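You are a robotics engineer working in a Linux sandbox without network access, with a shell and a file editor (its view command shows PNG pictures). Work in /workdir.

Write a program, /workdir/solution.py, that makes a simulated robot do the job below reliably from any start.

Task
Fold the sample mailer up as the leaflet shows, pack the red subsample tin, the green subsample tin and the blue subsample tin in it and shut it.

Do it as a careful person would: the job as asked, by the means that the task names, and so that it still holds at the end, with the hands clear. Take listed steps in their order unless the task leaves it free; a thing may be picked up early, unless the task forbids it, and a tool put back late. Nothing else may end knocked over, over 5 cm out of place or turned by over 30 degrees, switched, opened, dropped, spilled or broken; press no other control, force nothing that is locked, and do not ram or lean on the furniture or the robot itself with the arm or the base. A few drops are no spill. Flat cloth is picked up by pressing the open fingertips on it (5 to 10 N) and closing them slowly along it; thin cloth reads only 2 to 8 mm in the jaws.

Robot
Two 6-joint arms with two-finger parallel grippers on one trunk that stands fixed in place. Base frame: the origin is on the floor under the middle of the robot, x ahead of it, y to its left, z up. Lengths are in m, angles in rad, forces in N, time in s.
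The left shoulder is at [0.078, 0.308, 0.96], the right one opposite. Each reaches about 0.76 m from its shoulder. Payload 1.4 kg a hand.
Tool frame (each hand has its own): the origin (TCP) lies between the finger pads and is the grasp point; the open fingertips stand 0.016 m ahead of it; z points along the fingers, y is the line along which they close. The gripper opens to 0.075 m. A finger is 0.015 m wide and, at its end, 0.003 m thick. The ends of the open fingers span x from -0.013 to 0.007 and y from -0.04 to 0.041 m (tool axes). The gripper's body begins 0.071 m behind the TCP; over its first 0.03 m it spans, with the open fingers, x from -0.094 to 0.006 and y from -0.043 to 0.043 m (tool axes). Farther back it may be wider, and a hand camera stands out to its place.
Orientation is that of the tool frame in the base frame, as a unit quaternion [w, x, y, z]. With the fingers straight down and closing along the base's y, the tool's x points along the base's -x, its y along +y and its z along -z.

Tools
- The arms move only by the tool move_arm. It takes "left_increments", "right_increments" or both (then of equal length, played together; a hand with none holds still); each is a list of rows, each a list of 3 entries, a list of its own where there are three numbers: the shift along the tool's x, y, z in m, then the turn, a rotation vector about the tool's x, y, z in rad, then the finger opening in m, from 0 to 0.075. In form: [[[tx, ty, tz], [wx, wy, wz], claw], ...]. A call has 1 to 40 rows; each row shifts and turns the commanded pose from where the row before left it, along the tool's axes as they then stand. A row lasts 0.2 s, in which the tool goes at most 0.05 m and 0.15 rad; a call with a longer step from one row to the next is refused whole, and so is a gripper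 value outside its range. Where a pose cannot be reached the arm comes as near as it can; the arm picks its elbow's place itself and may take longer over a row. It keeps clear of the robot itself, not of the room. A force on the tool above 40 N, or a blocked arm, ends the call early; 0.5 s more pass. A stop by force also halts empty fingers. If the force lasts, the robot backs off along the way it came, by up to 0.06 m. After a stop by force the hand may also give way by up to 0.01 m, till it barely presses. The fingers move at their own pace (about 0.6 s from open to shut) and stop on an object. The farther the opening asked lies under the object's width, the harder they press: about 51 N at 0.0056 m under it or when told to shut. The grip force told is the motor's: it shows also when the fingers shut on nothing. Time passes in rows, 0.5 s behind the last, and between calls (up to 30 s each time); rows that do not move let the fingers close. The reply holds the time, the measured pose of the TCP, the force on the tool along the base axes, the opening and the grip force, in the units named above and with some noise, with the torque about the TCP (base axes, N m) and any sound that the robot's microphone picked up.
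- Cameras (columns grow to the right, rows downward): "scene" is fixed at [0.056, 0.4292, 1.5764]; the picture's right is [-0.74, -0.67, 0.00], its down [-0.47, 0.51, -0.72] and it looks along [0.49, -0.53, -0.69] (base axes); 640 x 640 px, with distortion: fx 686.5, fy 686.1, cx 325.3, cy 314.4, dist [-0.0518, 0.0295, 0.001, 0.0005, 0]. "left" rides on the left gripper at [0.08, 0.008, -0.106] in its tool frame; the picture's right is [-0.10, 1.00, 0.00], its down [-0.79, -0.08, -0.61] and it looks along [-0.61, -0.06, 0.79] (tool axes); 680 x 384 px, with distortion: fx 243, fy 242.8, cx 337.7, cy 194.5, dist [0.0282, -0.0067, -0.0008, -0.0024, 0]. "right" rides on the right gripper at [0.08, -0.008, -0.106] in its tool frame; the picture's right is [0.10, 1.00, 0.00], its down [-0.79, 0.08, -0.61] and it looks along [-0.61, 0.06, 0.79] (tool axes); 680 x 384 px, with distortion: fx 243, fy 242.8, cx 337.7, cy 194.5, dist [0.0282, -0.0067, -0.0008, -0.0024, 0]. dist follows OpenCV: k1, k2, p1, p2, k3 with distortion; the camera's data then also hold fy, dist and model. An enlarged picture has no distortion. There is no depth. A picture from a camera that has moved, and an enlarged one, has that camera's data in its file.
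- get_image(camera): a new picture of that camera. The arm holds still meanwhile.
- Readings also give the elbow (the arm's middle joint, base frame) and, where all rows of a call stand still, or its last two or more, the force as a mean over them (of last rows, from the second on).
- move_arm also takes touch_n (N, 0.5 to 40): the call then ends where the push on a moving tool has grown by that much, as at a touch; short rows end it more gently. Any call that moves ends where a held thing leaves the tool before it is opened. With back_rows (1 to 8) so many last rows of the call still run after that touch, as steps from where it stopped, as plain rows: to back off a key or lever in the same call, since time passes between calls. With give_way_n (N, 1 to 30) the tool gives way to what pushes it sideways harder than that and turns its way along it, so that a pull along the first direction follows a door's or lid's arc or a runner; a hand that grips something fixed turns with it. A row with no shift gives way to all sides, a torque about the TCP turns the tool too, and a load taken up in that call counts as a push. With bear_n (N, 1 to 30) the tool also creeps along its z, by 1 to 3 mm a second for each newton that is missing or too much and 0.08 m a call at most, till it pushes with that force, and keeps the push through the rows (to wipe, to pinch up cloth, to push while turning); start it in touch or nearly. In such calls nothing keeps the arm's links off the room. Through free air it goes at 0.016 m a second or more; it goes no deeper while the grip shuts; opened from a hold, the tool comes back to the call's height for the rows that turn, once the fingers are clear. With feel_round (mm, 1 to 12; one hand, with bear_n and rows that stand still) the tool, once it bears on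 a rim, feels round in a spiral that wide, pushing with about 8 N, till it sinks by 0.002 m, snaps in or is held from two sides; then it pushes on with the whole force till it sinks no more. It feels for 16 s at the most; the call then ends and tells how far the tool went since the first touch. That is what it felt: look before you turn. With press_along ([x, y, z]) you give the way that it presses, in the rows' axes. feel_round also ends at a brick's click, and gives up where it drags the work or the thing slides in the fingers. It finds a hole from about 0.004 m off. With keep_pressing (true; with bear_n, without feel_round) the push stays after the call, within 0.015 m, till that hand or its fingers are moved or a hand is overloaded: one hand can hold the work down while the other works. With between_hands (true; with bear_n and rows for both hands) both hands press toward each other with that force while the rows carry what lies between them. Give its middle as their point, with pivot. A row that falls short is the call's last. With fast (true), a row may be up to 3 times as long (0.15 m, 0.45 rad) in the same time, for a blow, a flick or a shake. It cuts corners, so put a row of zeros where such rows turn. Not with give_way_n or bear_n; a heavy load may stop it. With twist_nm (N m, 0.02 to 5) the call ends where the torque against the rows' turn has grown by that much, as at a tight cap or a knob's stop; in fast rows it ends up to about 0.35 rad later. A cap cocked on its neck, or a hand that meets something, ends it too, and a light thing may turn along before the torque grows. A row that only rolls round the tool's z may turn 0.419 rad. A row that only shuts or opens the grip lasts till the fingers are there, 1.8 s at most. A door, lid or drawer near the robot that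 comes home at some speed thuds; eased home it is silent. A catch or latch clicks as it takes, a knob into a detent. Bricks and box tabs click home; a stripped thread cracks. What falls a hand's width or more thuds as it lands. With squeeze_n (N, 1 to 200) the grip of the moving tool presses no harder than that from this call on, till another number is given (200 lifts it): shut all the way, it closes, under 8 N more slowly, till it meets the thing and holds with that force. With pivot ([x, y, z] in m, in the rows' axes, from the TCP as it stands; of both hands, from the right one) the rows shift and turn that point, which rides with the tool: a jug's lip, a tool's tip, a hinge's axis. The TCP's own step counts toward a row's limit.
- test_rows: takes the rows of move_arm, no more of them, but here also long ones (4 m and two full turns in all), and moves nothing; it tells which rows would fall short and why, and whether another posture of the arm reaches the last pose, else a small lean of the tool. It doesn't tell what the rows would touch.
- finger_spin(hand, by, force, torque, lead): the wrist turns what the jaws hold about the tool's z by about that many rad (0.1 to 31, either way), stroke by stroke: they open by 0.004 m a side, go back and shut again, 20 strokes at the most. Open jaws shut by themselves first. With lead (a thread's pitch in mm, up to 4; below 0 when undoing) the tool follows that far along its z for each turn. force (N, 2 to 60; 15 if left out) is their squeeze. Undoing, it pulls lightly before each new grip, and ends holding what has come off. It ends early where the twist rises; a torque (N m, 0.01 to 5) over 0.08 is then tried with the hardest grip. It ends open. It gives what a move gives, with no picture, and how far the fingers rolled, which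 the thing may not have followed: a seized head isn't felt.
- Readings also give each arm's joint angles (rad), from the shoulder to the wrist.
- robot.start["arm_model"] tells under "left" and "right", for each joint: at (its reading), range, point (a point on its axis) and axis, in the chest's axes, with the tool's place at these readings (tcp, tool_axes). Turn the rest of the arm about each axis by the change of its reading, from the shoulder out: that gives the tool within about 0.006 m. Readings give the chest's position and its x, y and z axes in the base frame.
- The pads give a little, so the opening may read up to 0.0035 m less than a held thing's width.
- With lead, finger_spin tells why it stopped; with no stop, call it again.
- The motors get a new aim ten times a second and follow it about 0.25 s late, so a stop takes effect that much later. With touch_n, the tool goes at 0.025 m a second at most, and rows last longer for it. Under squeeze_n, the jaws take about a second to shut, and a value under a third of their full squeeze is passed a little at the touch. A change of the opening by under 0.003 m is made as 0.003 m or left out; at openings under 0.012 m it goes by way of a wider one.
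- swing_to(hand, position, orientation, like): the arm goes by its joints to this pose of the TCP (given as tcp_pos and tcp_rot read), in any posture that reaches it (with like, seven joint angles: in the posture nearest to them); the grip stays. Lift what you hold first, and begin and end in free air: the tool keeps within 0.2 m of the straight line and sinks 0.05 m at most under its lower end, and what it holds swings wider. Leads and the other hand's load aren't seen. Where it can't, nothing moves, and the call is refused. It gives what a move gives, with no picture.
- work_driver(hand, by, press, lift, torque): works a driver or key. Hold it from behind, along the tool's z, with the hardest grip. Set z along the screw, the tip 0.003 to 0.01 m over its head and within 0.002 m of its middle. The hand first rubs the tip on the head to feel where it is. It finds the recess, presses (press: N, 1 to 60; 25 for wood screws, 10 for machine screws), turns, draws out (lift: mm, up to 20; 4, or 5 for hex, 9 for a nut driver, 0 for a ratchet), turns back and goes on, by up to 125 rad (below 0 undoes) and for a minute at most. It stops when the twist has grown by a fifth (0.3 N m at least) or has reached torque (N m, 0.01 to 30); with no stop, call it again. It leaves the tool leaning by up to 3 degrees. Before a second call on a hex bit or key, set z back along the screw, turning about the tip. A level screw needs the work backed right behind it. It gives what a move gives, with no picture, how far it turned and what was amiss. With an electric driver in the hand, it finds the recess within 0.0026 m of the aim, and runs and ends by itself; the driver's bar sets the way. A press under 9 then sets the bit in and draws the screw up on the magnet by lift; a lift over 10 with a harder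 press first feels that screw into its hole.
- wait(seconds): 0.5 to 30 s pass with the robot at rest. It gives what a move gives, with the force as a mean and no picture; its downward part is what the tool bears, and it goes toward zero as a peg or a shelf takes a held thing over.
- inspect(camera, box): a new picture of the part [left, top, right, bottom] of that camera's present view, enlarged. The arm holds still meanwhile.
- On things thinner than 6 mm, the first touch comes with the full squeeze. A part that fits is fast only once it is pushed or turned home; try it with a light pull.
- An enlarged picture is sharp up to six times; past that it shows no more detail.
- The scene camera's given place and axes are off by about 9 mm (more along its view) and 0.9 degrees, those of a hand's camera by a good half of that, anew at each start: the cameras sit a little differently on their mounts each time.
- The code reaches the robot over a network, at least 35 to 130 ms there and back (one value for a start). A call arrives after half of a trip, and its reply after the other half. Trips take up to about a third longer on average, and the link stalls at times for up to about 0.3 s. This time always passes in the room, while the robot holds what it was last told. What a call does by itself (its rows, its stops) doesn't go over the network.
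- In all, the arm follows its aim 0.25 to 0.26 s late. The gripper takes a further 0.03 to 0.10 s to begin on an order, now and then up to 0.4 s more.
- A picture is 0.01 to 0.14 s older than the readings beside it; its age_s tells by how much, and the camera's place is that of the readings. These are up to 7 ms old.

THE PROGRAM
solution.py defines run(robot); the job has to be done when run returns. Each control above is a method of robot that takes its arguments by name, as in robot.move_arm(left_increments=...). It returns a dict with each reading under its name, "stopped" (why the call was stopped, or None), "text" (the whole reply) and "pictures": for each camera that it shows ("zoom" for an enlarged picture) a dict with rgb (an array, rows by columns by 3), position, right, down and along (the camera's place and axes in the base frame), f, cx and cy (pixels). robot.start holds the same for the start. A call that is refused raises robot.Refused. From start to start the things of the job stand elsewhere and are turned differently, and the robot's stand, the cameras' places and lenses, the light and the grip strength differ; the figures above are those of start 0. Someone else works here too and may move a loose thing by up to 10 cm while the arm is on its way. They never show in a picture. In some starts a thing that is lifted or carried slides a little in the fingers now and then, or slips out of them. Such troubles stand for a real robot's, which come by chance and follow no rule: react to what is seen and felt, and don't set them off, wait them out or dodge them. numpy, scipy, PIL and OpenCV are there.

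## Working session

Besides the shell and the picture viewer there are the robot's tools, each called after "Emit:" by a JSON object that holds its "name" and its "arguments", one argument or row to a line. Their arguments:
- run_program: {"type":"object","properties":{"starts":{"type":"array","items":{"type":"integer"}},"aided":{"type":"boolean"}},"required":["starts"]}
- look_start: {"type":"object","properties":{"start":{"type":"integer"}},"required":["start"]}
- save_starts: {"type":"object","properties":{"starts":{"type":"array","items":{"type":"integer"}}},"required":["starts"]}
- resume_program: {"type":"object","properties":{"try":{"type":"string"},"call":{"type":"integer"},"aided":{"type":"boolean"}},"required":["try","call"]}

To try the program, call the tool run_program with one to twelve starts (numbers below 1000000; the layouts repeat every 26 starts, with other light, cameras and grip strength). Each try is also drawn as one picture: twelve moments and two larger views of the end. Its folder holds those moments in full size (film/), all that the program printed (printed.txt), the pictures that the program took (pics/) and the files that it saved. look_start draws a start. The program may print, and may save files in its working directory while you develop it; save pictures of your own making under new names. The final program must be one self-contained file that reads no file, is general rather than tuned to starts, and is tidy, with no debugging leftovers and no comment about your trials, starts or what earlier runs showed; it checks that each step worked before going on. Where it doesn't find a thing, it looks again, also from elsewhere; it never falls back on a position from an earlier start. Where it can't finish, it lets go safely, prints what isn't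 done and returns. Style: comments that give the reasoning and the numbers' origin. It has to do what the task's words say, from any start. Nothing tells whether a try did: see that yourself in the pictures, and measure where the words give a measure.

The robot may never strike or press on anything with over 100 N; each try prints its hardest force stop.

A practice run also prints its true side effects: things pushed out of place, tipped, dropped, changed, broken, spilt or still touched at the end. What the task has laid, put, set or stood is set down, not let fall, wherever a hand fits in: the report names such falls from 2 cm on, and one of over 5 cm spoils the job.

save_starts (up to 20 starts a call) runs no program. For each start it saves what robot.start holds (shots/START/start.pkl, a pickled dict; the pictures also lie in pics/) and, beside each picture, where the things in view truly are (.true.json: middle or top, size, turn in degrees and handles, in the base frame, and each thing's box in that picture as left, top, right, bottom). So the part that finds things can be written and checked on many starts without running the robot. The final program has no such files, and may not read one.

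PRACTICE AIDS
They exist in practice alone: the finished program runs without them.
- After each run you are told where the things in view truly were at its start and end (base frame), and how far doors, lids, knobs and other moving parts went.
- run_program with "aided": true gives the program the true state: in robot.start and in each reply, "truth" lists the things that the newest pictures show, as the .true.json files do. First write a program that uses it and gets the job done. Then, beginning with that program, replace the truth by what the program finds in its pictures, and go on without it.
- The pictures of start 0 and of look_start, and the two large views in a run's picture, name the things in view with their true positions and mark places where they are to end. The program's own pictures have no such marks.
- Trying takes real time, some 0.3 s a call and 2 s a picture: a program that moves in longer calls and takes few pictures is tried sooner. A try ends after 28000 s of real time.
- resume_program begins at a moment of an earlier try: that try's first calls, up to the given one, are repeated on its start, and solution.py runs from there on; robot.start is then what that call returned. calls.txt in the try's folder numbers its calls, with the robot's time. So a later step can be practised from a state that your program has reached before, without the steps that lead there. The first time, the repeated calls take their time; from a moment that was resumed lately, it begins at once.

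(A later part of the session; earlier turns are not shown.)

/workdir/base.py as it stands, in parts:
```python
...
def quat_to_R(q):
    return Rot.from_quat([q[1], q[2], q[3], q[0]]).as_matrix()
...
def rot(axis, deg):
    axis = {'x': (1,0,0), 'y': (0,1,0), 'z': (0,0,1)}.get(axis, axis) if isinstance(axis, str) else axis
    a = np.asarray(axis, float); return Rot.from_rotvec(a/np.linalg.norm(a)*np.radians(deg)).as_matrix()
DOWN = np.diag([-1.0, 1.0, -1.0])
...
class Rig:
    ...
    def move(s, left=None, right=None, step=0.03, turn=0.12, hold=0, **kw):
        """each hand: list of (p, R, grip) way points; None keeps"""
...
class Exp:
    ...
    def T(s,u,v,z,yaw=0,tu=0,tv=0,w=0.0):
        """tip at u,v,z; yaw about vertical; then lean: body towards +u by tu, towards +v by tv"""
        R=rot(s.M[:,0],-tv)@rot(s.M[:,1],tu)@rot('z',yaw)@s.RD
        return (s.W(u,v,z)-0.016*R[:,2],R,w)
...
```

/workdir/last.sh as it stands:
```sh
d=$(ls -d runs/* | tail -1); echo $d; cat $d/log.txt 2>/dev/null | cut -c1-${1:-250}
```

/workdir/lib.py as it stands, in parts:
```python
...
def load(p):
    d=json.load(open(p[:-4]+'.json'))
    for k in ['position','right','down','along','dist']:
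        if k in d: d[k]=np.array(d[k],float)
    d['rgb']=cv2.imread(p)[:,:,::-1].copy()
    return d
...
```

View /workdir/v/m.png

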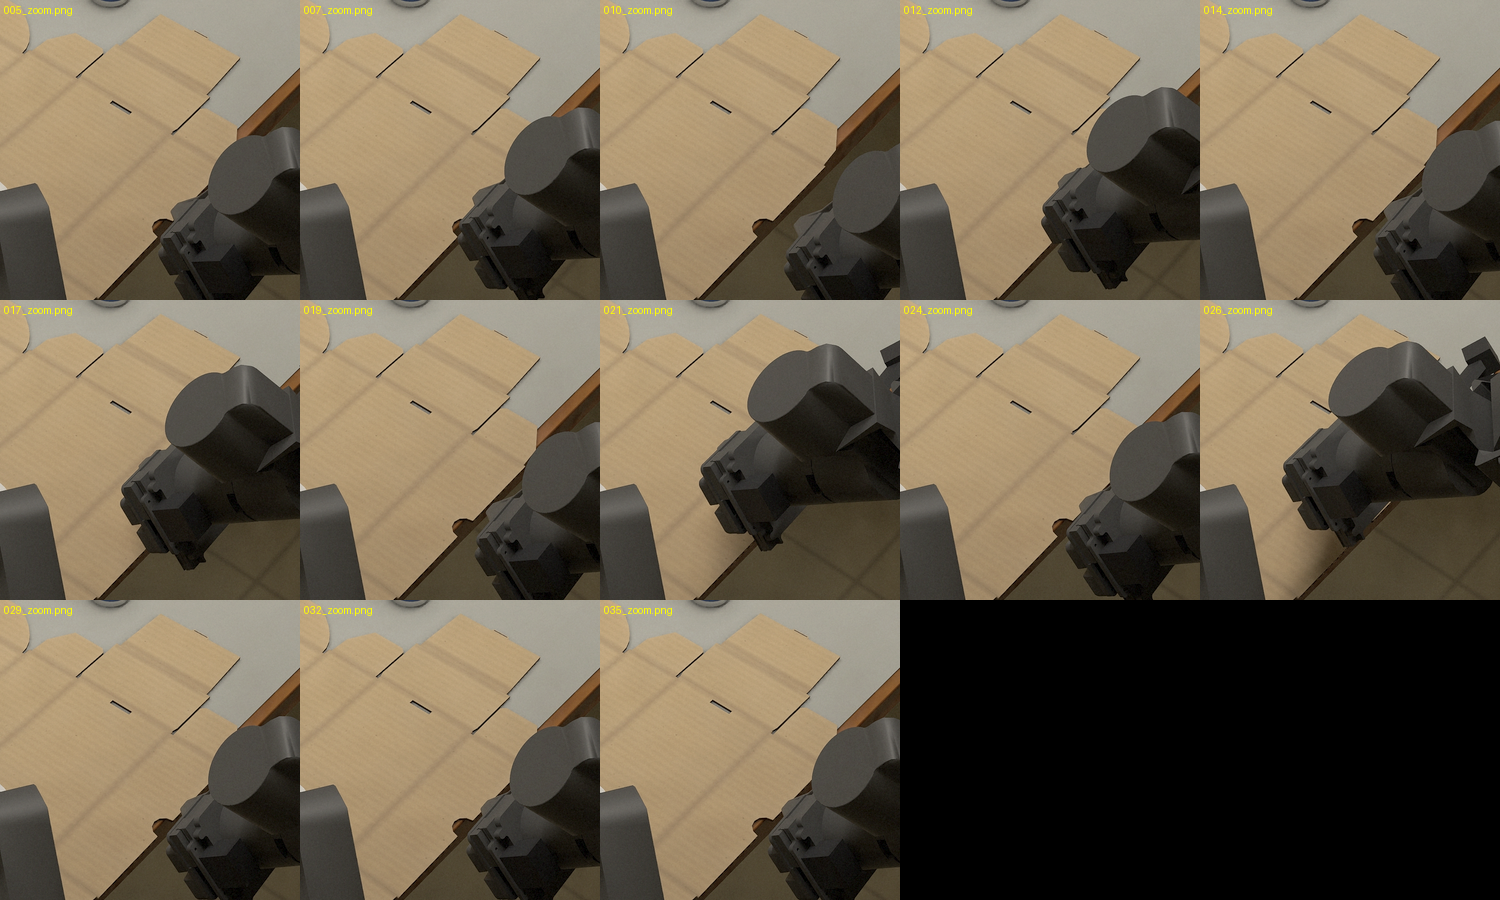

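```bash
cd /workdir; cat > kin.py <<'E'
class Kin:
    """Forward and inverse kinematics of one arm from robot.start['arm_model']."""
    def __init__(s, start, hand):
        m = start['arm_model'][hand]
        s.idx = [0, 1, 3, 4, 5, 6]
        C = np.array(start['chest axes'], float).T; o = np.array(start['chest position'], float)
        s.at = np.array(m['at'])[s.idx]
        s.lo, s.hi = np.array(m['range'])[s.idx].T
        s.point = np.array(m['point'])[s.idx] @ C.T + o
        a = np.array(m['axis'])[s.idx] @ C.T
        s.axis = a / np.linalg.norm(a, axis=1)[:, None]
        s.tcp = C @ np.array(m['tcp']) + o
        s.R = Rot.from_matrix(C @ np.array(m['tool_axes']).T).as_matrix()
        s.K = [np.cross(np.eye(3), a) for a in s.axis]
    def fk(s, q):
        R = np.eye(3); t = np.zeros(3); ax = np.empty((6, 3)); pt = np.empty((6, 3))
        for i in range(6):
            ax[i] = R @ s.axis[i]; pt[i] = R @ s.point[i] + t
            d = q[i] - s.at[i]
            Q = np.eye(3) + math.sin(d) * s.K[i] + (1 - math.cos(d)) * s.K[i] @ s.K[i]
            R = R @ Q; t = pt[i] - R @ s.point[i]
        p = R @ s.tcp + t
        J = np.vstack([np.cross(ax, p - pt).T, ax.T])
        return p, R @ s.R, J, pt
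    def ik(s, p, R, q):
        q = np.array(q, float)
        for _ in range(40):
            a, A, J, _ = s.fk(q)
            e = np.r_[p - a, 0.2 * Rot.from_matrix(R @ A.T).as_rotvec()]
            if np.linalg.norm(e) < 1e-5: break
            J[3:] *= 0.2
            d = np.linalg.solve(J.T @ J + 1e-5 * np.eye(6), J.T @ e)
            q = np.clip(q + d * min(1, 0.4 / np.abs(d).max()), s.lo, s.hi)
        return q, np.linalg.norm(e)
E
cat > e.py <<'E'
def run(robot):
    g=Rig(robot); K={h:Kin(robot.start,h) for h in ('left','right')}
    rng=np.random.default_rng(1); out=[]
    q={h:K[h].at.copy() for h in K}
    def rec(kind):
        out.append((kind,{h:(g.cmd[h],{k[len(h)+1:]:v for k,v in g.last.items() if k.startswith(h+'_')}) for h in K},g.last['time']))
    for i in range(36):
        goal={}
        for h,sg in (('left',1),('right',-1)):
            while True:
                p=np.array([rng.uniform(0.3,0.55),sg*rng.uniform(0.15,0.4),rng.uniform(0.85,0.95)])
                R=rot('y',rng.uniform(-40,20))@rot('x',-sg*rng.uniform(-20,50))@rot('z',rng.uniform(-70,70))@DOWN
                qq,e=K[h].ik(p,R,K[h].at)
                if e<1e-4 and (qq>K[h].lo+0.2).all() and (qq<K[h].hi-0.2).all(): break
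            goal[h]=(p,R,0.0)
        g.move(**goal); rec('big')
        if i%3==0:
            robot.wait(seconds=2); g.move(**goal); rec('wait')
        for j in range(3):
            d=rng.normal(size=3); d*=rng.choice([0.004,0.01,0.03])/np.linalg.norm(d)
            g.move(**{h:(g.cmd[h][0]+d,None,None) for h in K},step=0.01); rec('small')
    pickle.dump((robot.start['arm_model'],robot.start['chest axes'],robot.start['chest position'],out),open('data.pkl','wb'))
E
cat base.py kin.py e.py > solution.py
```

```text
(no output)
```

Emit:
{"name": "run_program", "arguments": {
  "starts": [6,17]
}}

```text
start 6: the program ran to its end; ended at 248 s after 168 calls; force stops 0; side effects: none; picture: runs/010_start6/film.png
truly, at the start (base frame, m): sample mailer middle [0.418, 0.04, 0.741], turned -91.0 degrees; subsample tin middle [0.558, 0.263, 0.749], turned 108.0 degrees; sample mailer inside top [0.422, 0.04, 0.743], turned -91.0 degrees; subsample tin middle [0.688, 0.297, 0.749], turned 148.0 degrees; subsample tin middle [0.597, -0.231, 0.749], turned 139.0 degrees; sample mailer right front ear middle [0.338, -0.071, 0.741], turned to -0.0 degrees (shut 90.0, open 0.0); sample mailer right wall top middle [0.417, -0.114, 0.741], turned to -0.0 degrees (shut 90.0, open 0.0); sample mailer right inner wall middle [0.416, -0.146, 0.741], turned to -0.0 degrees (shut 90.0, open 0.0); sample mailer right outer wall middle [0.417, -0.082, 0.741], turned to -0.0 degrees (shut 90.0, open 0.0); sample mailer front wall middle [0.338, 0.041, 0.741], turned to -0.0 degrees (shut 90.0, open 0.0); sample mailer right back ear middle [0.496, -0.073, 0.741], turned to 0.0 degrees (shut 90.0, open 0.0); sample mailer back wall middle [0.499, 0.04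, 0.741], turned to -0.0 degrees (shut 90.0, open 0.0); sample mailer right lid wing middle [0.577, -0.064, 0.741], turned to 0.0 degrees (shut 90.0, open 0.0); sample mailer left front ear middle [0.34, 0.154, 0.741], turned to -0.0 degrees (shut 90.0, open 0.0); sample mailer left outer wall middle [0.419, 0.163, 0.741], turned to -0.0 degrees (shut 90.0, open 0.0); sample mailer lid middle [0.577, 0.039, 0.741], turned to -0.0 degrees (shut 90.0, open 0.0)
truly, at the end (base frame, m): sample mailer middle [0.418, 0.04, 0.741], turned -91.0 degrees; subsample tin middle [0.558, 0.263, 0.749], turned 108.0 degrees; sample mailer inside top [0.422, 0.04, 0.743], turned -91.0 degrees; subsample tin middle [0.688, 0.297, 0.749], turned 148.0 degrees; subsample tin middle [0.597, -0.231, 0.749], turned 139.0 degrees; sample mailer left inner wall middle [0.42, 0.227, 0.741], turned to -0.0 degrees (shut 90.0, open 0.0); sample mailer left wall top middle [0.419, 0.195, 0.741], turned to -0.0 degrees (shut 90.0, open 0.0); sample mailer left outer wall middle [0.419, 0.163, 0.741], turned to -0.0 degrees (shut 90.0, open 0.0); sample mailer left front ear middle [0.34, 0.154, 0.741], turned to -0.0 degrees (shut 90.0, open 0.0); sample mailer left back ear middle [0.498, 0.152, 0.741], turned to 0.0 degrees (shut 90.0, open 0.0); sample mailer right inner wall middle [0.416, -0.146, 0.741], turned to -0.0 degrees (shut 90.0, open 0.0); sample mailer right wall top middle [0.417, -0.114, 0.741], turned to -0.0 degrees (shut 90.0, open 0.0); sample mailer left lid wing middle [0.579, 0.142, 0.741], turned to 0.0 degrees (shut 90.0, open 0.0); sample mailer front wall middle [0.338, 0.041, 0.741], turned to -0.0 degrees (shut 90.0, open 0.0); sample mailer right outer wall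 middle [0.417, -0.082, 0.741], turned to -0.0 degrees (shut 90.0, open 0.0); sample mailer right front ear middle [0.338, -0.071, 0.741], turned to -0.0 degrees (shut 90.0, open 0.0)
truly, parts that move: sample mailer right front ear turns from 90 (shut) to 0 (open) degrees: -0 at the start, -0 to -0 on the way, -0 at the end; sample mailer right wall top turns from 90 (shut) to 0 (open) degrees: -0 at the start, -0 to -0 on the way, -0 at the end; sample mailer right inner wall turns from 90 (shut) to 0 (open) degrees: -0 at the start, -0 to -0 on the way, -0 at the end; sample mailer right outer wall turns from 90 (shut) to 0 (open) degrees: -0 at the start, -0 to -0 on the way, -0 at the end; sample mailer front wall turns from 90 (shut) to 0 (open) degrees: -0 at the start, -0 to -0 on the way, -0 at the end; sample mailer right back ear turns from 90 (shut) to 0 (open) degrees: 0 at the start, 0 to 0 on the way, 0 at the end; sample mailer back wall turns from 90 (shut) to 0 (open) degrees: -0 at the start, -0 to -0 on the way, -0 at the end; sample mailer right lid wing turns from 90 (shut) to 0 (open) degrees: 0 at the start, 0 to 0 on the way, 0 at the end

start 17: the program ran to its end; ended at 245 s after 168 calls; force stops 0; side effects: none; picture: runs/010_start17/film.png
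truly, at the start (base frame, m): sample mailer middle [0.465, 0.022, 0.741], turned -93.0 degrees; subsample tin middle [0.772, 0.128, 0.749], turned -102.0 degrees; sample mailer inside top [0.469, 0.022, 0.743], turned -93.0 degrees; subsample tin middle [0.71, 0.21, 0.749], turned 112.0 degrees; subsample tin middle [0.485, -0.235, 0.749], turned -46.0 degrees; sample mailer left front ear middle [0.391, 0.138, 0.741], turned to -0.0 degrees (shut 90.0, open 0.0); sample mailer left wall top middle [0.472, 0.177, 0.741], turned to -0.0 degrees (shut 90.0, open 0.0); sample mailer left outer wall middle [0.471, 0.145, 0.741], turned to -0.0 degrees (shut 90.0, open 0.0); sample mailer left inner wall middle [0.473, 0.209, 0.741], turned to -0.0 degrees (shut 90.0, open 0.0); sample mailer front wall middle [0.385, 0.026, 0.741], turned to -0.0 degrees (shut 90.0, open 0.0); sample mailer right front ear middle [0.381, -0.086, 0.741], turned to -0.0 degrees (shut 90.0, open 0.0); sample mailer left back ear middle [0.549, 0.131, 0.741], turned to 0.0 degrees (shut 90.0, open 0.0); sample mailer back wall middle [0.546, 0.019, 0.741], turned to -0.0 degrees (shut 90.0, open 0.0); sample mailer right outer wall middle [0.459, -0.1, 0.741], turned to -0.0 degrees (shut 90.0, open 0.0); sample mailer right wall top middle [0.458, -0.132, 0.741], turned to -0.0 degrees (shut 90.0, open 0.0); sample mailer right inner wall middle [0.456, -0.164, 0.741], turned to 0.0 degrees (shut 90.0, open 0.0)
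truly, at the end (base frame, m): sample mailer middle [0.465, 0.022, 0.741], turned -93.0 degrees; subsample tin middle [0.772, 0.128, 0.749], turned -102.0 degrees; sample mailer inside top [0.469, 0.022, 0.743], turned -93.0 degrees; subsample tin middle [0.71, 0.21, 0.749], turned 112.0 degrees; subsample tin middle [0.485, -0.235, 0.749], turned -46.0 degrees; sample mailer left inner wall middle [0.473, 0.209, 0.741], turned to -0.0 degrees (shut 90.0, open 0.0); sample mailer left wall top middle [0.472, 0.177, 0.741], turned to -0.0 degrees (shut 90.0, open 0.0); sample mailer left front ear middle [0.391, 0.138, 0.741], turned to -0.0 degrees (shut 90.0, open 0.0); sample mailer left outer wall middle [0.471, 0.145, 0.741], turned to -0.0 degrees (shut 90.0, open 0.0); sample mailer right inner wall middle [0.456, -0.164, 0.741], turned to 0.0 degrees (shut 90.0, open 0.0); sample mailer right wall top middle [0.458, -0.132, 0.741], turned to -0.0 degrees (shut 90.0, open 0.0); sample mailer left back ear middle [0.549, 0.131, 0.741], turned to 0.0 degrees (shut 90.0, open 0.0); sample mailer right front ear middle [0.381, -0.086, 0.741], turned to -0.0 degrees (shut 90.0, open 0.0); sample mailer right outer wall middle [0.459, -0.1, 0.741], turned to -0.0 degrees (shut 90.0, open 0.0); sample mailer front wall middle [0.385, 0.026, 0.741], turned to -0.0 degrees (shut 90.0, open 0.0); sample mailer right back ear middle [0.539, -0.093, 0.741], turned to 0.0 degrees (shut 90.0, open 0.0)
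truly, parts that move: sample mailer left front ear turns from 90 (shut) to 0 (open) degrees: -0 at the start, -0 to -0 on the way, -0 at the end; sample mailer left wall top turns from 90 (shut) to 0 (open) degrees: -0 at the start, -0 to -0 on the way, -0 at the end; sample mailer left outer wall turns from 90 (shut) to 0 (open) degrees: -0 at the start, -0 to -0 on the way, -0 at the end; sample mailer left inner wall turns from 90 (shut) to 0 (open) degrees: -0 at the start, -0 to -0 on the way, -0 at the end; sample mailer front wall turns from 90 (shut) to 0 (open) degrees: -0 at the start, -0 to -0 on the way, -0 at the end; sample mailer right front ear turns from 90 (shut) to 0 (open) degrees: -0 at the start, -0 to -0 on the way, -0 at the end; sample mailer left back ear turns from 90 (shut) to 0 (open) degrees: 0 at the start, 0 to 0 on the way, 0 at the end; sample mailer back wall turns from 90 (shut) to 0 (open) degrees: -0 at the start, -0 to -0 on the way, -0 at the end
```

```bash
cd /workdir; sh last.sh; cat > fit1.py <<'E'
exec(open('base.py').read()); exec(open('kin.py').read())
import glob
np.set_printoptions(linewidth=200,precision=1,suppress=True)
for d in sorted(glob.glob('runs/*'))[-2:]:
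    am,ca,cp,out=pickle.load(open(d+'/data.pkl','rb'))
    st={'arm_model':am,'chest axes':ca,'chest position':cp}
    for h in ('left','right'):
        K=Kin(st,h); prev=K.at; rows=[]; fe=[]
        for kind,D,t in out:
            (p,R),r=D[h]; q=np.array(r['joint angles'])[K.idx]
            qc,e=K.ik(p,R,q); a,A,J,_=K.fk(q); fe.append(np.linalg.norm(a-r['tcp_pos']))
            tau=J.T@np.r_[r['ft_force'],r['ft_torque']]
            rows.append((kind,q-prev,q-qc,tau)); prev=q
        print(d,h,'fk err',np.max(fe))
        dq=np.array([r[1] for r in rows]); er=np.array([r[2] for r in rows])*1000; tau=np.array([r[3] for r in rows])
        big=np.array([r[0]=='big' for r in rows])
        for j in range(6):
            s=''
            for nm,m in (('big',big),('small',~big)):
                a=er[m&(dq[:,j]>0.006),j]; b=er[m&(dq[:,j]<-0.006),j]
                s+=f' {nm} + {a.mean():.1f}±{a.std():.1f}  - {b.mean():.1f}±{b.std():.1f}'
            print(j,s,' k',np.polyfit(er[:,j]/1000,tau[:,j],1), 'corr %.2f'%np.corrcoef(er[:,j],tau[:,j])[0,1])
    for r in rows[:10]: print(r[0],r[1]*1000,r[2]*1000,r[3])
E
python3 fit1.py
```

```text
runs/010_start6
runs/010_start17 left fk err 0.0011070368588558832
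0  big + -4.1±2.5  - 5.4±3.0 small + -4.6±3.7  - 7.4±3.0  k [37.4 -0. ] corr 0.32
1  big + -19.1±11.8  - 12.0±19.6 small + -21.5±6.4  - 27.8±5.7  k [-12.8   0.2] corr -0.47
2  big + -10.4±13.4  - 20.9±8.1 small + -14.3±4.8  - 19.5±9.2  k [84.7 -0.1] corr 0.92
3  big + -18.4±22.5  - 2.3±22.0 small + -15.2±11.9  - 18.6±7.6  k [-31.1   0.1] corr -0.53
4  big + -23.8±10.7  - 27.7±12.7 small + -14.4±7.5  - 19.1±3.1  k [0.2 0. ] corr 0.02
5  big + -35.0±10.6  - 26.8±15.4 small + -15.0±6.7  - 13.4±5.7  k [ 3.4 -0. ] corr 0.41
runs/010_start17 right fk err 0.0009873080468094108
0  big + -9.8±4.8  - 6.0±3.0 small + -11.9±3.5  - 6.7±3.0  k [34.2  0.2] corr 0.47
1  big + -11.9±10.0  - 21.2±16.3 small + -16.9±6.2  - 26.6±6.0  k [-13.    0.1] corr -0.43
2  big + -13.8±16.5  - 7.5±20.0 small + -21.0±6.5  - 16.5±10.4  k [73.1  0.3] corr 0.88
3  big + -20.1±20.0  - 15.4±22.2 small + -13.9±10.9  - 19.1±9.6  k [-23.8   0.1] corr -0.44
4  big + -28.4±8.9  - 27.1±12.0 small + -18.2±4.7  - 14.5±4.9  k [-1.4 -0. ] corr -0.13
5  big + -32.0±9.8  - 28.1±11.3 small + -20.0±5.2  - 14.3±4.1  k [3.3 0. ] corr 0.48
big [-797.    29.1  420.4 -688.3  163.6 -527.6] [  1.6  -8.1 -17.3  20.  -16.7  16.2] [ 0.1 -0.3 -0.2  0.1 -0.1  0.1]
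wait [ 0.  0.  0.  0.  3. -2.] [  1.6  -8.1 -17.3  20.  -13.7  14.2] [-0.2 -0.1  0.2  0.3 -0.   0. ]
small [ 0.  0. 12. -7.  0. -3.] [  6.4   5.2 -21.7  16.9 -12.5  15.9] [ 0.2 -0.7 -1.3 -0.6 -0.1  0.1]
small [  0.   0.   4. -14.   0.   0.] [  2.1  -5.4 -19.2  14.3 -13.6  11.6] [-0.  -0.9 -0.9 -0.2 -0.   0. ]
small [-12. -64. 138. -39.   0. -13.] [  7.   23.5 -20.7  24.6  -9.5  15.4] [ 0.3 -0.3 -1.5 -1.1 -0.2  0.1]
big [ -49.  368. -348.  454. -907.  472.] [ -2.8 -17.4  -7.3  -1.1  44.9 -31.4] [ 0.1 -0.5 -0.1  0.2 -0.  -0.1]
small [  2.  14.   0.  -1. -23.  15.] [  0.1 -18.7   7.5  -2.6  21.6 -15.1] [ 0.7 -0.1  0.7  0.6  0.  -0.1]
small [  4.   7. -31.  10.  -3.   6.] [ -4.  -16.5  18.5 -21.7  20.9 -20.3] [ 1.1  0.   1.3  0.8  0.2 -0.3]
small [ -7. -28. 126. -28.   0.  -4.] [  6.3  28.5 -12.2  16.9  16.   -0.5] [-0.9  0.2 -1.2 -0.9  0.1  0.2]
big [ 336. -159.  -20.  -66.  869. -168.] [ -7.   29.6 -15.5  19.6 -33.9  19.2] [-0.4 -0.5 -1.9 -1.3  0.1  0.2]
runs/010_start6 left fk err 0.0010084234303589228
0  big + -6.1±2.5  - 5.4±3.0 small + -7.0±2.4  - 6.8±2.4  k [37.2  0.1] corr 0.34
1  big + -15.9±8.9  - 10.5±18.4 small + -19.1±6.5  - 27.7±6.4  k [-15.7   0.2] corr -0.51
2  big + -11.8±12.2  - 16.9±6.5 small + -18.2±4.5  - 19.3±7.1  k [85.9  0.2] corr 0.90
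3  big + -15.4±19.2  - 4.0±27.1 small + -15.4±11.9  - 25.2±6.0  k [-22.5   0.2] corr -0.42
4  big + -23.5±12.4  - 28.9±11.5 small + -15.6±7.9  - 18.9±5.6  k [0.5 0. ] corr 0.05
5  big + -31.6±12.6  - 25.3±16.6 small + -16.3±7.5  - 12.3±6.9  k [ 3.4 -0. ] corr 0.42
runs/010_start6 right fk err 0.0008468195526791586
0  big + -6.7±3.4  - 4.8±2.0 small + -8.1±2.8  - 5.0±2.5  k [34.1  0.2] corr 0.39
1  big + -15.5±9.7  - 19.2±16.8 small + -18.3±5.5  - 25.9±5.2  k [-9.5  0.1] corr -0.33
2  big + -10.5±15.8  - 8.1±17.8 small + -17.3±6.1  - 17.1±7.8  k [79.6  0.2] corr 0.89
3  big + -18.9±19.8  - 12.9±19.9 small + -16.8±9.4  - 19.7±9.6  k [-22.8   0.1] corr -0.43
4  big + -28.7±7.7  - 29.4±11.7 small + -19.8±3.4  - 18.7±6.0  k [ 0.9 -0. ] corr 0.10
5  big + -26.5±7.4  - 25.4±11.7 small + -17.3±3.3  - 13.9±3.0  k [3.7 0. ] corr 0.47
big [-648.9 -105.2  395.2 -512.2  162.9 -381.9] [  4.2  -5.7 -10.2  22.5 -16.6  18.6] [ 0.2 -0.7 -0.9 -0.3 -0.2  0.1]
wait [-2.  0.  0. -7.  0. -7.] [  2.2  -5.7 -10.2  15.5 -16.6  11.6] [ 0.4 -0.8 -1.3 -0.5 -0.2  0.1]
small [ 0.  0. 16. -1.  0. -4.] [  7.    7.7 -10.6  18.3 -15.5  12.3] [ 0.4 -0.6 -1.7 -1.1 -0.3  0.1]
small [  0.   0.   3. -14.   2.   0.] [  2.7  -3.   -9.1  15.7 -14.5   8. ] [ 0.1 -0.4 -1.  -0.5 -0.1  0. ]
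small [-14. -68. 135. -44.   0.  -9.] [  5.7  22.  -13.6  21.  -10.5  15.8] [ 0.5 -0.5 -1.9 -1.2 -0.3  0.2]
big [ -45.  363. -346.  447. -904.  482.] [ -0.  -24.    2.  -12.3  46.7 -20.8] [ 0.3 -0.4  0.3  0.3  0.  -0.2]
small [  0.  14.   0.  -2. -23.   9.] [  0.9 -25.4  16.8 -14.7  23.5 -10.5] [ 0.8 -0.1  1.   0.7  0.1 -0.2]
small [  5.   3. -37.  16.  -2.  10.] [ -2.2 -27.2  21.7 -27.8  23.8 -11.7] [ 0.9 -0.1  1.2  0.8  0.2 -0.3]
small [ -8. -19. 121. -19.   0.  -3.] [  7.1  26.9 -13.9  19.7  18.8   9.2] [-0.8 -0.1 -1.5 -0.9 -0.1  0.3]
big [ 335. -159.  -19.  -67.  861. -180.] [ -7.4  28.2 -16.6  22.1 -38.9  16.6] [-0.2 -0.3 -1.7 -1.3 -0.1  0.2]
```

```bash
cd /workdir; cat > fit2.py <<'E'
exec(open('base.py').read()); exec(open('kin.py').read())
import glob
np.set_printoptions(linewidth=200,precision=1,suppress=True)
from PIL import Image, ImageDraw
im=Image.new('RGB',(1800,800),'white'); dr=ImageDraw.Draw(im)
cols=['red','blue','green','black']; ci=0
for d in sorted(glob.glob('runs/010*')):
    am,ca,cp,out=pickle.load(open(d+'/data.pkl','rb'))
    st={'arm_model':am,'chest axes':ca,'chest position':cp}
    for h in ('left','right'):
        K=Kin(st,h); prev=K.at; rows=[]
        for kind,D,t in out:
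            (p,R),r=D[h]; q=np.array(r['joint angles'])[K.idx]
            qc,e=K.ik(p,R,q); a,A,J,pt=K.fk(q)
            com=pt[5]+0.03*A[:,2]
            lever=[np.cross(J[3:,j],com-pt[j])[2] for j in range(6)]
            if kind=='small': rows.append((q-prev,q-qc,lever))
            prev=q
        dq,er,lv=[np.array([r[i] for r in rows]) for i in range(3)]
        for j in range(6):
            for a,b,c in zip(dq[:,j],er[:,j],lv[:,j]):
                x=j*300+150+np.clip(a*1500,-145,145); y=200-b*4000
                dr.ellipse([x-2,y-2,x+2,y+2],fill=cols[ci])
                if abs(a)>0.01:
                    x=j*300+150+c*(250 if j<3 else 1000); y=600-b*4000
                    dr.ellipse([x-2,y-2,x+2,y+2],fill=cols[ci])
        ci+=1
for j in range(6): dr.line([j*300,0,j*300,800],fill='gray'); dr.line([j*300+150,0,j*300+150,800],fill='#ddd')
for y in (120,200,280,520,600,680): dr.line([0,y,1800,y],fill='#bbb')
im.save('v/p.png')
E
python3 fit2.py
```

```text
(no output)
```

View /workdir/v/p.png

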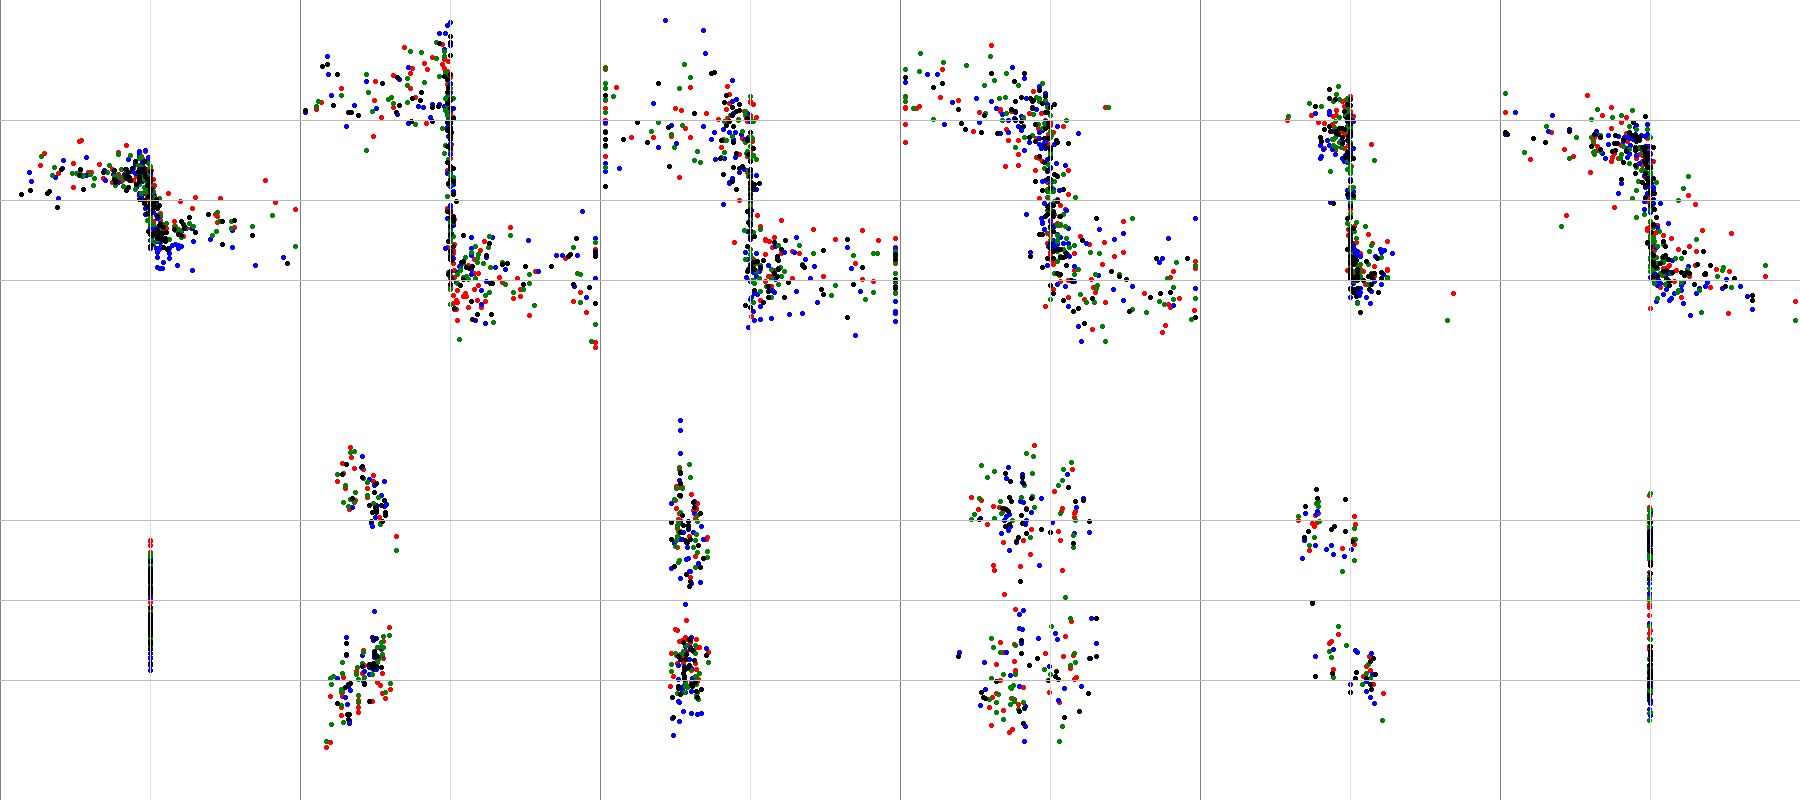

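```bash
cd /workdir; cat > fit3.py <<'E'
exec(open('base.py').read()); exec(open('kin.py').read())
import glob
from scipy.optimize import least_squares
np.set_printoptions(linewidth=200,precision=1,suppress=True)
ALL=[]
for d in sorted(glob.glob('runs/010*')):
    am,ca,cp,out=pickle.load(open(d+'/data.pkl','rb'))
    st={'arm_model':am,'chest axes':ca,'chest position':cp}
    for h in ('left','right'):
        K=Kin(st,h); prev=K.at; rows=[]
        for kind,D,t in out:
            (p,R),r=D[h]; q=np.array(r['joint angles'])[K.idx]
            q,_=K.ik(np.array(r['tcp_pos']),quat_to_R(r['tcp_rot']),q)
            qc,e=K.ik(p,R,q); a,A,J,pt=K.fk(q)
            com=pt[5]+0.03*A[:,2]
            lever=np.array([np.cross(J[3:,j],com-pt[j])[2] for j in range(6)])
            if kind=='small': rows.append((prev,q,qc,lever,J))
            prev=q
        ALL.append([np.array([r[i] for r in rows]) for i in range(5)])
def pred(x,D):
    prev,q,qc,lv,J=D
    d=x[:6]+np.r_[0,x[12],0,0,0,0]*(np.abs(lv)-0.35); s=x[6:12]+np.r_[0,x[13],x[14],x[15],x[16],0]*(lv+np.r_[0,0.35,0.25,0,0,0])
    return np.clip(prev,qc+s-d,qc+s+d)
x0=np.r_[[.006,.023,.018,.018,.018,.015],np.zeros(11)]
for D in ALL+[[np.concatenate([a[i] for a in ALL]) for i in range(5)]]:
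    r=least_squares(lambda x:np.r_[(pred(x,D)-D[1]).ravel(),0.01*(x-x0)],x0,loss='soft_l1',f_scale=0.004)
    e=pred(r.x,D)-D[1]; c=np.einsum('nij,nj->ni',D[4],e)
    print(r.x*1000); print('   q',e.std(0)*1000,'cart',c.std(0)*1000, 'uncomp',np.einsum('nij,nj->ni',D[4],D[2]-D[1]).std(0)*1000)
print(np.corrcoef(e.T))
E
python3 fit3.py
```

```text
[  6.3  26.1  18.2  20.   17.1  14.9   0.3   2.8   4.    1.    0.2  -2.1  41.2  -5.8 -29.   56.2 -95.8]
   q [3.  4.1 5.1 7.5 3.1 5.7] cart [1.4 1.1 1.4 3.2 6.5 4.7] uncomp [ 3.5  2.3  6.1 13.4 20.1 10.8]
[   9.4   24.1   19.1   19.3   15.2   17.9   -1.9    6.6   -2.3    3.4   -2.9   -2.8   73.8   -5.2   -7.5   59.3 -159.1]
   q [2.9 4.  6.7 6.1 2.7 3.4] cart [1.6 1.1 1.6 3.  6.4 3.9] uncomp [ 3.7  3.2  5.2 13.8 16.1 10. ]
[   7.1   23.1   19.    23.6   17.3   15.9   -0.6    4.2    0.1    4.6   -1.4   -2.    56.9   -3.9  -56.2   68.  -135.7]
   q [2.  3.9 4.7 7.  3.  5.8] cart [1.2 0.8 1.3 2.8 5.6 5.2] uncomp [ 3.6  2.4  5.8 13.9 19.6 10.5]
[  6.8  24.2  18.1  21.3  18.8  15.8  -1.5   4.7   0.5   2.3  -1.2  -1.9  69.   -7.5  -8.5  33.4 -57.8]
   q [2.4 3.4 5.2 5.  2.6 3.1] cart [1.4 0.9 1.2 2.7 5.4 3.2] uncomp [ 3.6  3.   5.3 16.  18.5 10.3]
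[   7.3   24.2   18.9   21.2   17.1   16.3   -0.9    4.4    0.9    2.5   -1.3   -2.2   58.5   -5.8  -27.2   46.4 -111.7]
   q [2.9 4.1 5.7 6.6 3.  4.8] cart [1.6 1.  1.4 3.1 6.3 4.4] uncomp [ 3.6  2.8  5.6 14.3 18.7 10.5]
[[ 1.  -0.1  0.1 -0.1  0.3  0.3]
 [-0.1  1.  -0.5  0.2 -0.  -0.1]
 [ 0.1 -0.5  1.  -0.4  0.1  0.1]
 [-0.1  0.2 -0.4  1.  -0.  -0.1]
 [ 0.3 -0.   0.1 -0.   1.   0.4]
 [ 0.3 -0.1  0.1 -0.1  0.4  1. ]]
```

```bash
cd /workdir; cat > base.py <<'E'
import math, pickle, json
import numpy as np, cv2
from scipy.spatial.transform import Rotation as Rot

def log(*a):
    with open('log.txt','a') as f: print(*a,file=f)
def quat_to_R(q):
    return Rot.from_quat([q[1], q[2], q[3], q[0]]).as_matrix()
def R_to_quat(R):
    q = Rot.from_matrix(R).as_quat(); return [float(q[3]), float(q[0]), float(q[1]), float(q[2])]
def rot(axis, deg):
    axis = {'x': (1,0,0), 'y': (0,1,0), 'z': (0,0,1)}[axis] if isinstance(axis, str) else axis
    a = np.asarray(axis, float); return Rot.from_rotvec(a/np.linalg.norm(a)*np.radians(deg)).as_matrix()
def rotvec(R): return Rot.from_matrix(R).as_rotvec()
DOWN = np.diag([-1.0, 1.0, -1.0])
HANDS = ('left', 'right')
TIP = 0.016
def project(pic,P):
    P=np.asarray(P,float)-pic['position']
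    z=P@pic['along']; x=P@pic['right']/z; y=P@pic['down']/z
    if pic.get('dist') is not None:
        k1,k2,p1,p2,k3=pic['dist']; r2=x*x+y*y; g=1+k1*r2+k2*r2*r2+k3*r2**3
        x,y=x*g+2*p1*x*y+p2*(r2+2*x*x), y*g+p1*(r2+2*y*y)+2*p2*x*y
    return np.stack([pic['cx']+pic['f']*x,pic['cy']+pic.get('fy',pic['f'])*y],-1)
E
cat kin.py >> base.py; cat >> base.py <<'E'

PLAY = np.array([7.3, 24.0, 18.9, 21.0, 17.0, 16.0]) * 1e-3
SAG = np.array([-0.9, 4.4, 0.9, 2.5, -1.3, -2.2]) * 1e-3
GAIN = np.array([80., 80., 80., 10., 10., 10.])

class Arm:
    def __init__(s, start, hand):
        s.hand = hand; s.kin = Kin(start, hand)
        s.read(start)
        s.cmd = (s.tcp.copy(), s.R.copy()); s.q = s.q_read.copy(); s.lead = np.zeros(6); s.trim = np.zeros(6)
        s.goal = (s.tip.copy(), s.R.copy(), s.width, np.zeros(3))
    def read(s, rep):
        h = s.hand
        s.tcp = np.array(rep[h + '_tcp_pos'], float); s.R = quat_to_R(rep[h + '_tcp_rot'])
        s.tip = s.tcp + TIP * s.R[:, 2]; s.width = rep[h + '_gripper_width']; s.force = np.array(rep[h + '_ft_force'])
        s.q_read = s.kin.ik(s.tcp, s.R, np.array(rep[h + '_joint angles'])[s.kin.idx])[0]
    def play(s, J, pt):
        d = PLAY.copy(); d[1] += 0.058 * (np.linalg.norm((pt[5] - pt[1])[:2]) - 0.35); return d
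    def aim(s, tip, R, push):
        q, miss = s.kin.ik(tip - TIP * R[:, 2], R, s.q)
        if miss > 0.002: log('UNREACHABLE', s.hand, np.round(tip, 3), round(miss, 3), np.round(q, 2))
        p, A, J, pt = s.kin.fk(q)
        s.lead = np.clip(s.lead + (q - s.q) * 8 / PLAY, -1, 1); s.q = q
        s.load = J.T @ np.r_[push, np.cross(TIP * A[:, 2], push)] / GAIN
        s.d = s.play(J, pt)
        return s.kin.fk(q + s.lead * s.d - SAG + s.load + s.trim)[:2]

class Rig:
    def __init__(s, robot):
        s.robot = robot; s.last = robot.start
        s.arm = {h: Arm(robot.start, h) for h in HANDS}
        s.scene = None; s.c = np.zeros(3); s.M = np.eye(3)
    def show(s, tag='', hands=HANDS):
        f = lambda a, n=1: ' '.join(f'{x:.{n}f}' for x in a)
        for h in hands:
            a = s.arm[h]
            log(f"{tag} {h[0]} tip=[{f((a.tip-s.c)@s.M*1000)}] err=[{f((a.tip-a.goal[0])@s.M*1000)}] r=[{f(np.degrees(rotvec(a.R@a.goal[1].T))@s.M)}] w={a.width*1000:.1f}")
    def send(s, poses, **kw):
        """poses: hand -> list of (tcp, R, opening) commanded; played together"""
        rows = {h: [] for h in poses}; ends = {h: [] for h in poses}
        cur = {h: s.arm[h].cmd for h in poses}
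        for i in range(len(next(iter(poses.values())))):
            k = max(max(math.ceil(np.linalg.norm(P[i][0] - cur[h][0]) / 0.049), math.ceil(np.linalg.norm(rotvec(cur[h][1].T @ P[i][1])) / 0.148), 1) for h, P in poses.items())
            for h, P in poses.items():
                p, R = cur[h]; d = (P[i][0] - p) / k; w = rotvec(R.T @ P[i][1]) / k
                for j in range(k):
                    rows[h].append([(R.T @ d).tolist(), w.tolist(), float(np.clip(P[i][2], 0, 0.075))])
                    p = p + d; R = R @ Rot.from_rotvec(w).as_matrix(); ends[h].append((p, R))
                cur[h] = P[i][:2]
        N = len(next(iter(rows.values())))
        for a in range(0, N, 40):
            s.last = s.robot.move_arm(**{h + '_increments': r[a:a + 40] for h, r in rows.items()}, **kw)
            for h in poses: s.arm[h].cmd = ends[h][min(a + 40, N) - 1]
            for A in s.arm.values(): A.read(s.last)
            if s.last['stopped']:
                log('STOPPED', s.last['stopped']); break
        return s.last
    def move(s, left=None, right=None, step=0.03, turn=0.12, hold=0, **kw):
        """each hand: way points (tip, R, opening[, push]); None keeps"""
        paths = {h: (w if isinstance(w, list) else [w]) for h, w in (('left', left), ('right', right)) if w is not None}
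        poses = {h: [] for h in paths}
        for i in range(max(len(w) for w in paths.values())):
            goal = {}; k = 1
            for h, w in paths.items():
                cur = s.arm[h].goal; wp = tuple(w[min(i, len(w) - 1)])
                if len(wp) == 3: wp += (np.zeros(3),)
                goal[h] = g = tuple(c if x is None else (np.asarray(x, float) if j != 2 else x) for j, (c, x) in enumerate(zip(cur, wp)))
                k = max(k, math.ceil(np.linalg.norm(g[0] - cur[0]) / step - 1e-6), math.ceil(np.linalg.norm(rotvec(cur[1].T @ g[1])) / turn - 1e-6), math.ceil(np.linalg.norm(g[3] - cur[3]) / 2.5 - 1e-6))
            for h in paths:
                A = s.arm[h]; c, g = A.goal, goal[h]; w = rotvec(c[1].T @ g[1])
                for t in np.arange(1, k + 1) / k:
                    poses[h].append(A.aim(c[0] + t * (g[0] - c[0]), c[1] @ Rot.from_rotvec(t * w).as_matrix(), c[3] + t * (g[3] - c[3])) + (c[2] + t * (g[2] - c[2]),))
                A.goal = g
        for P in poses.values(): P += P[-1:] * hold
        return s.send(poses, **kw)
    def settle(s, hands=HANDS, n=2, tol=0.0008):
        for _ in range(n):
            poses = {}
            for h in hands:
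                A = s.arm[h]
                if np.linalg.norm(A.tip - A.goal[0]) < tol: continue
                err = A.q - A.q_read
                now = A.kin.ik(*A.cmd, A.q)[0]
                have = now - A.q_read + SAG - A.load
                sg = np.sign(err)
                new = np.where(np.abs(err) > np.r_[1, 1, 1, 3, 3, 5] * 1e-3, A.q - SAG + A.load + sg * np.maximum(A.d * 0.9, sg * have), now)
                A.lead = np.clip((new - A.q + SAG - A.load) / A.d, -1, 1)
                poses[h] = [A.kin.fk(new)[:2] + (A.goal[2],)]
            if not poses: break
            s.send(poses)
    def zoom(s, P, size, camera='scene'):
        pic = s.scene
        uv = project(pic, P); r = size/2*pic['f']/((np.asarray(P)-pic['position'])@pic['along'])
        r = min(r, 319)
        u = min(max(uv[0], r), 639-r); v = min(max(uv[1], r), 639-r)
        return s.robot.inspect(camera=camera, box=[int(u-r), int(v-r), int(u-r)+int(2*r), int(v-r)+int(2*r)])

def things(rep): return rep['truth'] if isinstance(rep['truth'], list) else rep['truth']['things']
def truth_mailer(rep):
    for t in things(rep):
        if t['name'] == 'sample mailer':
            return np.array(t['centre']), t['yaw']
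def angles(rep):
    o = []
    for t in things(rep):
        if t['name'] == 'sample mailer': o.insert(0, f"M{np.round(np.array(t['centre'])*1000).astype(int).tolist()} {t['yaw']:.0f} tilt{t.get('tilt')}")
        elif 'now' in t and abs(t['now']) > 1.5: o.append(''.join(w[0] for w in t['name'].split()[2:]) + f"={t['now']:.0f}")
    return ' '.join(o[:1]+sorted(o[1:]))
class Exp:
    def __init__(s, robot):
        s.g = g = Rig(robot); g.scene = robot.get_image(camera='scene')['pictures']['scene'] if 'scene' not in robot.start.get('pictures',{}) else robot.start['pictures']['scene']
    def frame(s, c, yaw):
        c=np.array(c,float); c[2]=0.74; s.c=s.g.c=c; s.M=s.g.M=rot('z',yaw); s.RD=rot('z',yaw+90)@DOWN
    def W(s,u,v,z): return s.c + s.M@np.array([u,v,z])/1000
    def T(s,u,v,z,yaw=0,tu=0,tv=0,w=0.0,F=(0,0,0)):
        """tip at u,v,z; yaw about vertical; then lean: body towards +u by tu, towards +v by tv"""
        R=rot(s.M[:,0],-tv)@rot(s.M[:,1],tu)@rot('z',yaw)@s.RD
        return (s.W(u,v,z),R,w,s.M@np.array(F,float))
    def look(s,tag,P=(0,0,30),size=0.35):
        r=s.g.zoom(s.W(*P),size); log(tag, angles(r)); return r
E
cat > e.py <<'E'
def run(robot):
    x=Exp(robot); g=x.g; x.frame(*truth_mailer(robot.start)); T=x.T
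    g.move(left=T(-20,40,30,0,-20,w=0.06), right=T(60,-160,80,90,0,-45)); g.show('a'); g.settle(); g.show('settled')
    g.move(left=[T(-20,40,3,0,-20,w=0.06),T(-20,40,3,0,-20,w=0.06,F=(0,0,-6))],step=0.01); g.show('press',['left'])
    g.move(left=T(-20,0,3,0,-20,w=0.06,F=(0,-3,-6)),step=0.01); g.show('drag',['left'])
    r=x.look('drag'); x.frame(*truth_mailer(r))
    g.move(left=[(g.arm['left'].tip+[0,0,0.02],None,None),T(-50,30,25,0,-25),T(-50,30,3,0,-25),T(-50,30,3,0,-25,F=(0,0,-8))],step=0.01)
    g.move(right=[T(30,-135,60,90,0,-45),T(30,-135,-20,90,0,-45)],step=0.02); g.show('b')
    g.move(right=[T(30,-95,-12,90,0,-45),T(30,-92,15,90,0,-45)],step=0.008); g.show('lift',['right'])
    x.look('s',(30,-60,30),0.25)
    for v,z in ((-85,30),(-120,10),(-70,38),(-110,15),(-52,42),(-110,15),(-35,40),(-100,20),(-20,32),(-100,20)):
        g.move(right=T(30,v,z,90,0,-45),step=0.008); g.show(f'v{v} z{z}',['right'])
        x.look('s',(30,-60,30),0.25)
    robot.wait(seconds=10); x.look('w',(30,-60,30),0.25)
    robot.wait(seconds=30); x.look('w',(30,-60,30),0.25)
E
cat base.py e.py > solution.py; echo 'd=$(ls -dt runs/* | head -1); echo $d; cat $d/log.txt 2>/dev/null | cut -c1-${1:-250}' > last.sh
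```

```text
(no output)
```

Emit:
{"name": "run_program", "arguments": {
  "starts": [2],
  "aided": true
}}

```text
start 2: the program ran to its end; ended at 88 s after 34 calls; force stops 2, the hardest at 40 N; side effects: none; picture: runs/011_start2/film.png
truly, at the start (base frame, m): sample mailer middle [0.401, -0.128, 0.741], turned -103.0 degrees; subsample tin middle [0.583, 0.07, 0.749], turned -150.0 degrees; sample mailer inside top [0.405, -0.129, 0.743], turned -103.0 degrees; subsample tin middle [0.53, 0.172, 0.749], turned 168.0 degrees; subsample tin middle [0.588, -0.329, 0.749], turned 92.0 degrees; sample mailer right front ear middle [0.298, -0.219, 0.741], turned to -0.0 degrees (shut 90.0, open 0.0); sample mailer front wall middle [0.323, -0.11, 0.741], turned to 0.0 degrees (shut 90.0, open 0.0); sample mailer right outer wall middle [0.373, -0.247, 0.741], turned to -0.0 degrees (shut 90.0, open 0.0); sample mailer right wall top middle [0.365, -0.279, 0.741], turned to -0.0 degrees (shut 90.0, open 0.0); sample mailer right inner wall middle [0.358, -0.309, 0.741], turned to -0.0 degrees (shut 90.0, open 0.0); sample mailer left front ear middle [0.35, 0.0, 0.741], turned to -0.0 degrees (shut 90.0, open 0.0); sample mailer right back ear middle [0.452, -0.256, 0.741], turned to 0.0 degrees (shut 90.0, open 0.0); sample mailer back wall middle [0.479, -0.147, 0.741], turned to -0.0 degrees (shut 90.0, open 0.0); sample mailer left outer wall middle [0.429, -0.009, 0.741], turned to -0.0 degrees (shut 90.0, open 0.0); sample mailer left wall top middle [0.437, 0.023, 0.741], turned to -0.0 degrees (shut 90.0, open 0.0); sample mailer left back ear middle [0.504, -0.037, 0.741], turned to 0.0 degrees (shut 90.0, open 0.0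)
truly, at the end (base frame, m): sample mailer middle [0.396, -0.125, 0.741], turned -103.0 degrees; subsample tin middle [0.583, 0.07, 0.749], turned -150.0 degrees; sample mailer inside top [0.4, -0.126, 0.743], turned -103.0 degrees; subsample tin middle [0.53, 0.172, 0.749], turned 168.0 degrees; subsample tin middle [0.588, -0.329, 0.749], turned 92.0 degrees; sample mailer front wall middle [0.318, -0.107, 0.742], turned to 0.1 degrees (shut 90.0, open 0.0); sample mailer right front ear middle [0.295, -0.217, 0.742], turned to -0.0 degrees (shut 90.0, open 0.0); sample mailer back wall middle [0.475, -0.143, 0.742], turned to 0.0 degrees (shut 90.0, open 0.0); sample mailer left back ear middle [0.498, -0.033, 0.742], turned to 0.2 degrees (shut 90.0, open 0.0); sample mailer lid middle [0.552, -0.16, 0.742], turned to -0.0 degrees (shut 90.0, open 0.0); sample mailer right outer wall middle [0.369, -0.245, 0.742], turned to 0.1 degrees (shut 90.0, open 0.0); sample mailer left lid wing middle [0.575, -0.06, 0.742], turned to 0.0 degrees (shut 90.0, open 0.0); sample mailer left outer wall middle [0.424, -0.006, 0.742], turned to 0.2 degrees (shut 90.0, open 0.0); sample mailer right wall top middle [0.362, -0.276, 0.742], turned to -0.0 degrees (shut 90.0, open 0.0); sample mailer right back ear middle [0.449, -0.252, 0.742], turned to 0.0 degrees (shut 90.0, open 0.0); sample mailer left wall top middle [0.431, 0.026, 0.742], turned to -0.0 degrees (shut 90.0, open 0.0)
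truly, parts that move: sample mailer right front ear turns from 90 (shut) to 0 (open) degrees: -0 at the start, -0 to -0 on the way, -0 at the end; sample mailer front wall turns from 90 (shut) to 0 (open) degrees: 0 at the start, 0 to 0.1 on the way, 0.1 at the end; sample mailer right outer wall turns from 90 (shut) to 0 (open) degrees: -0 at the start, -0 to 0.1 on the way, 0.1 at the end; sample mailer right wall top turns from 90 (shut) to 0 (open) degrees: -0 at the start, -0 to -0 on the way, -0 at the end; sample mailer right inner wall turns from 90 (shut) to 0 (open) degrees: -0 at the start, -0 to -0 on the way, -0 at the end; sample mailer left front ear turns from 90 (shut) to 0 (open) degrees: -0 at the start, -0 to -0 on the way, 0 at the end; sample mailer right back ear turns from 90 (shut) to 0 (open) degrees: 0 at the start, 0 to 0 on the way, 0 at the end; sample mailer back wall turns from 90 (shut) to 0 (open) degrees: -0 at the start, -0 to -0 on the way, 0 at the end
```

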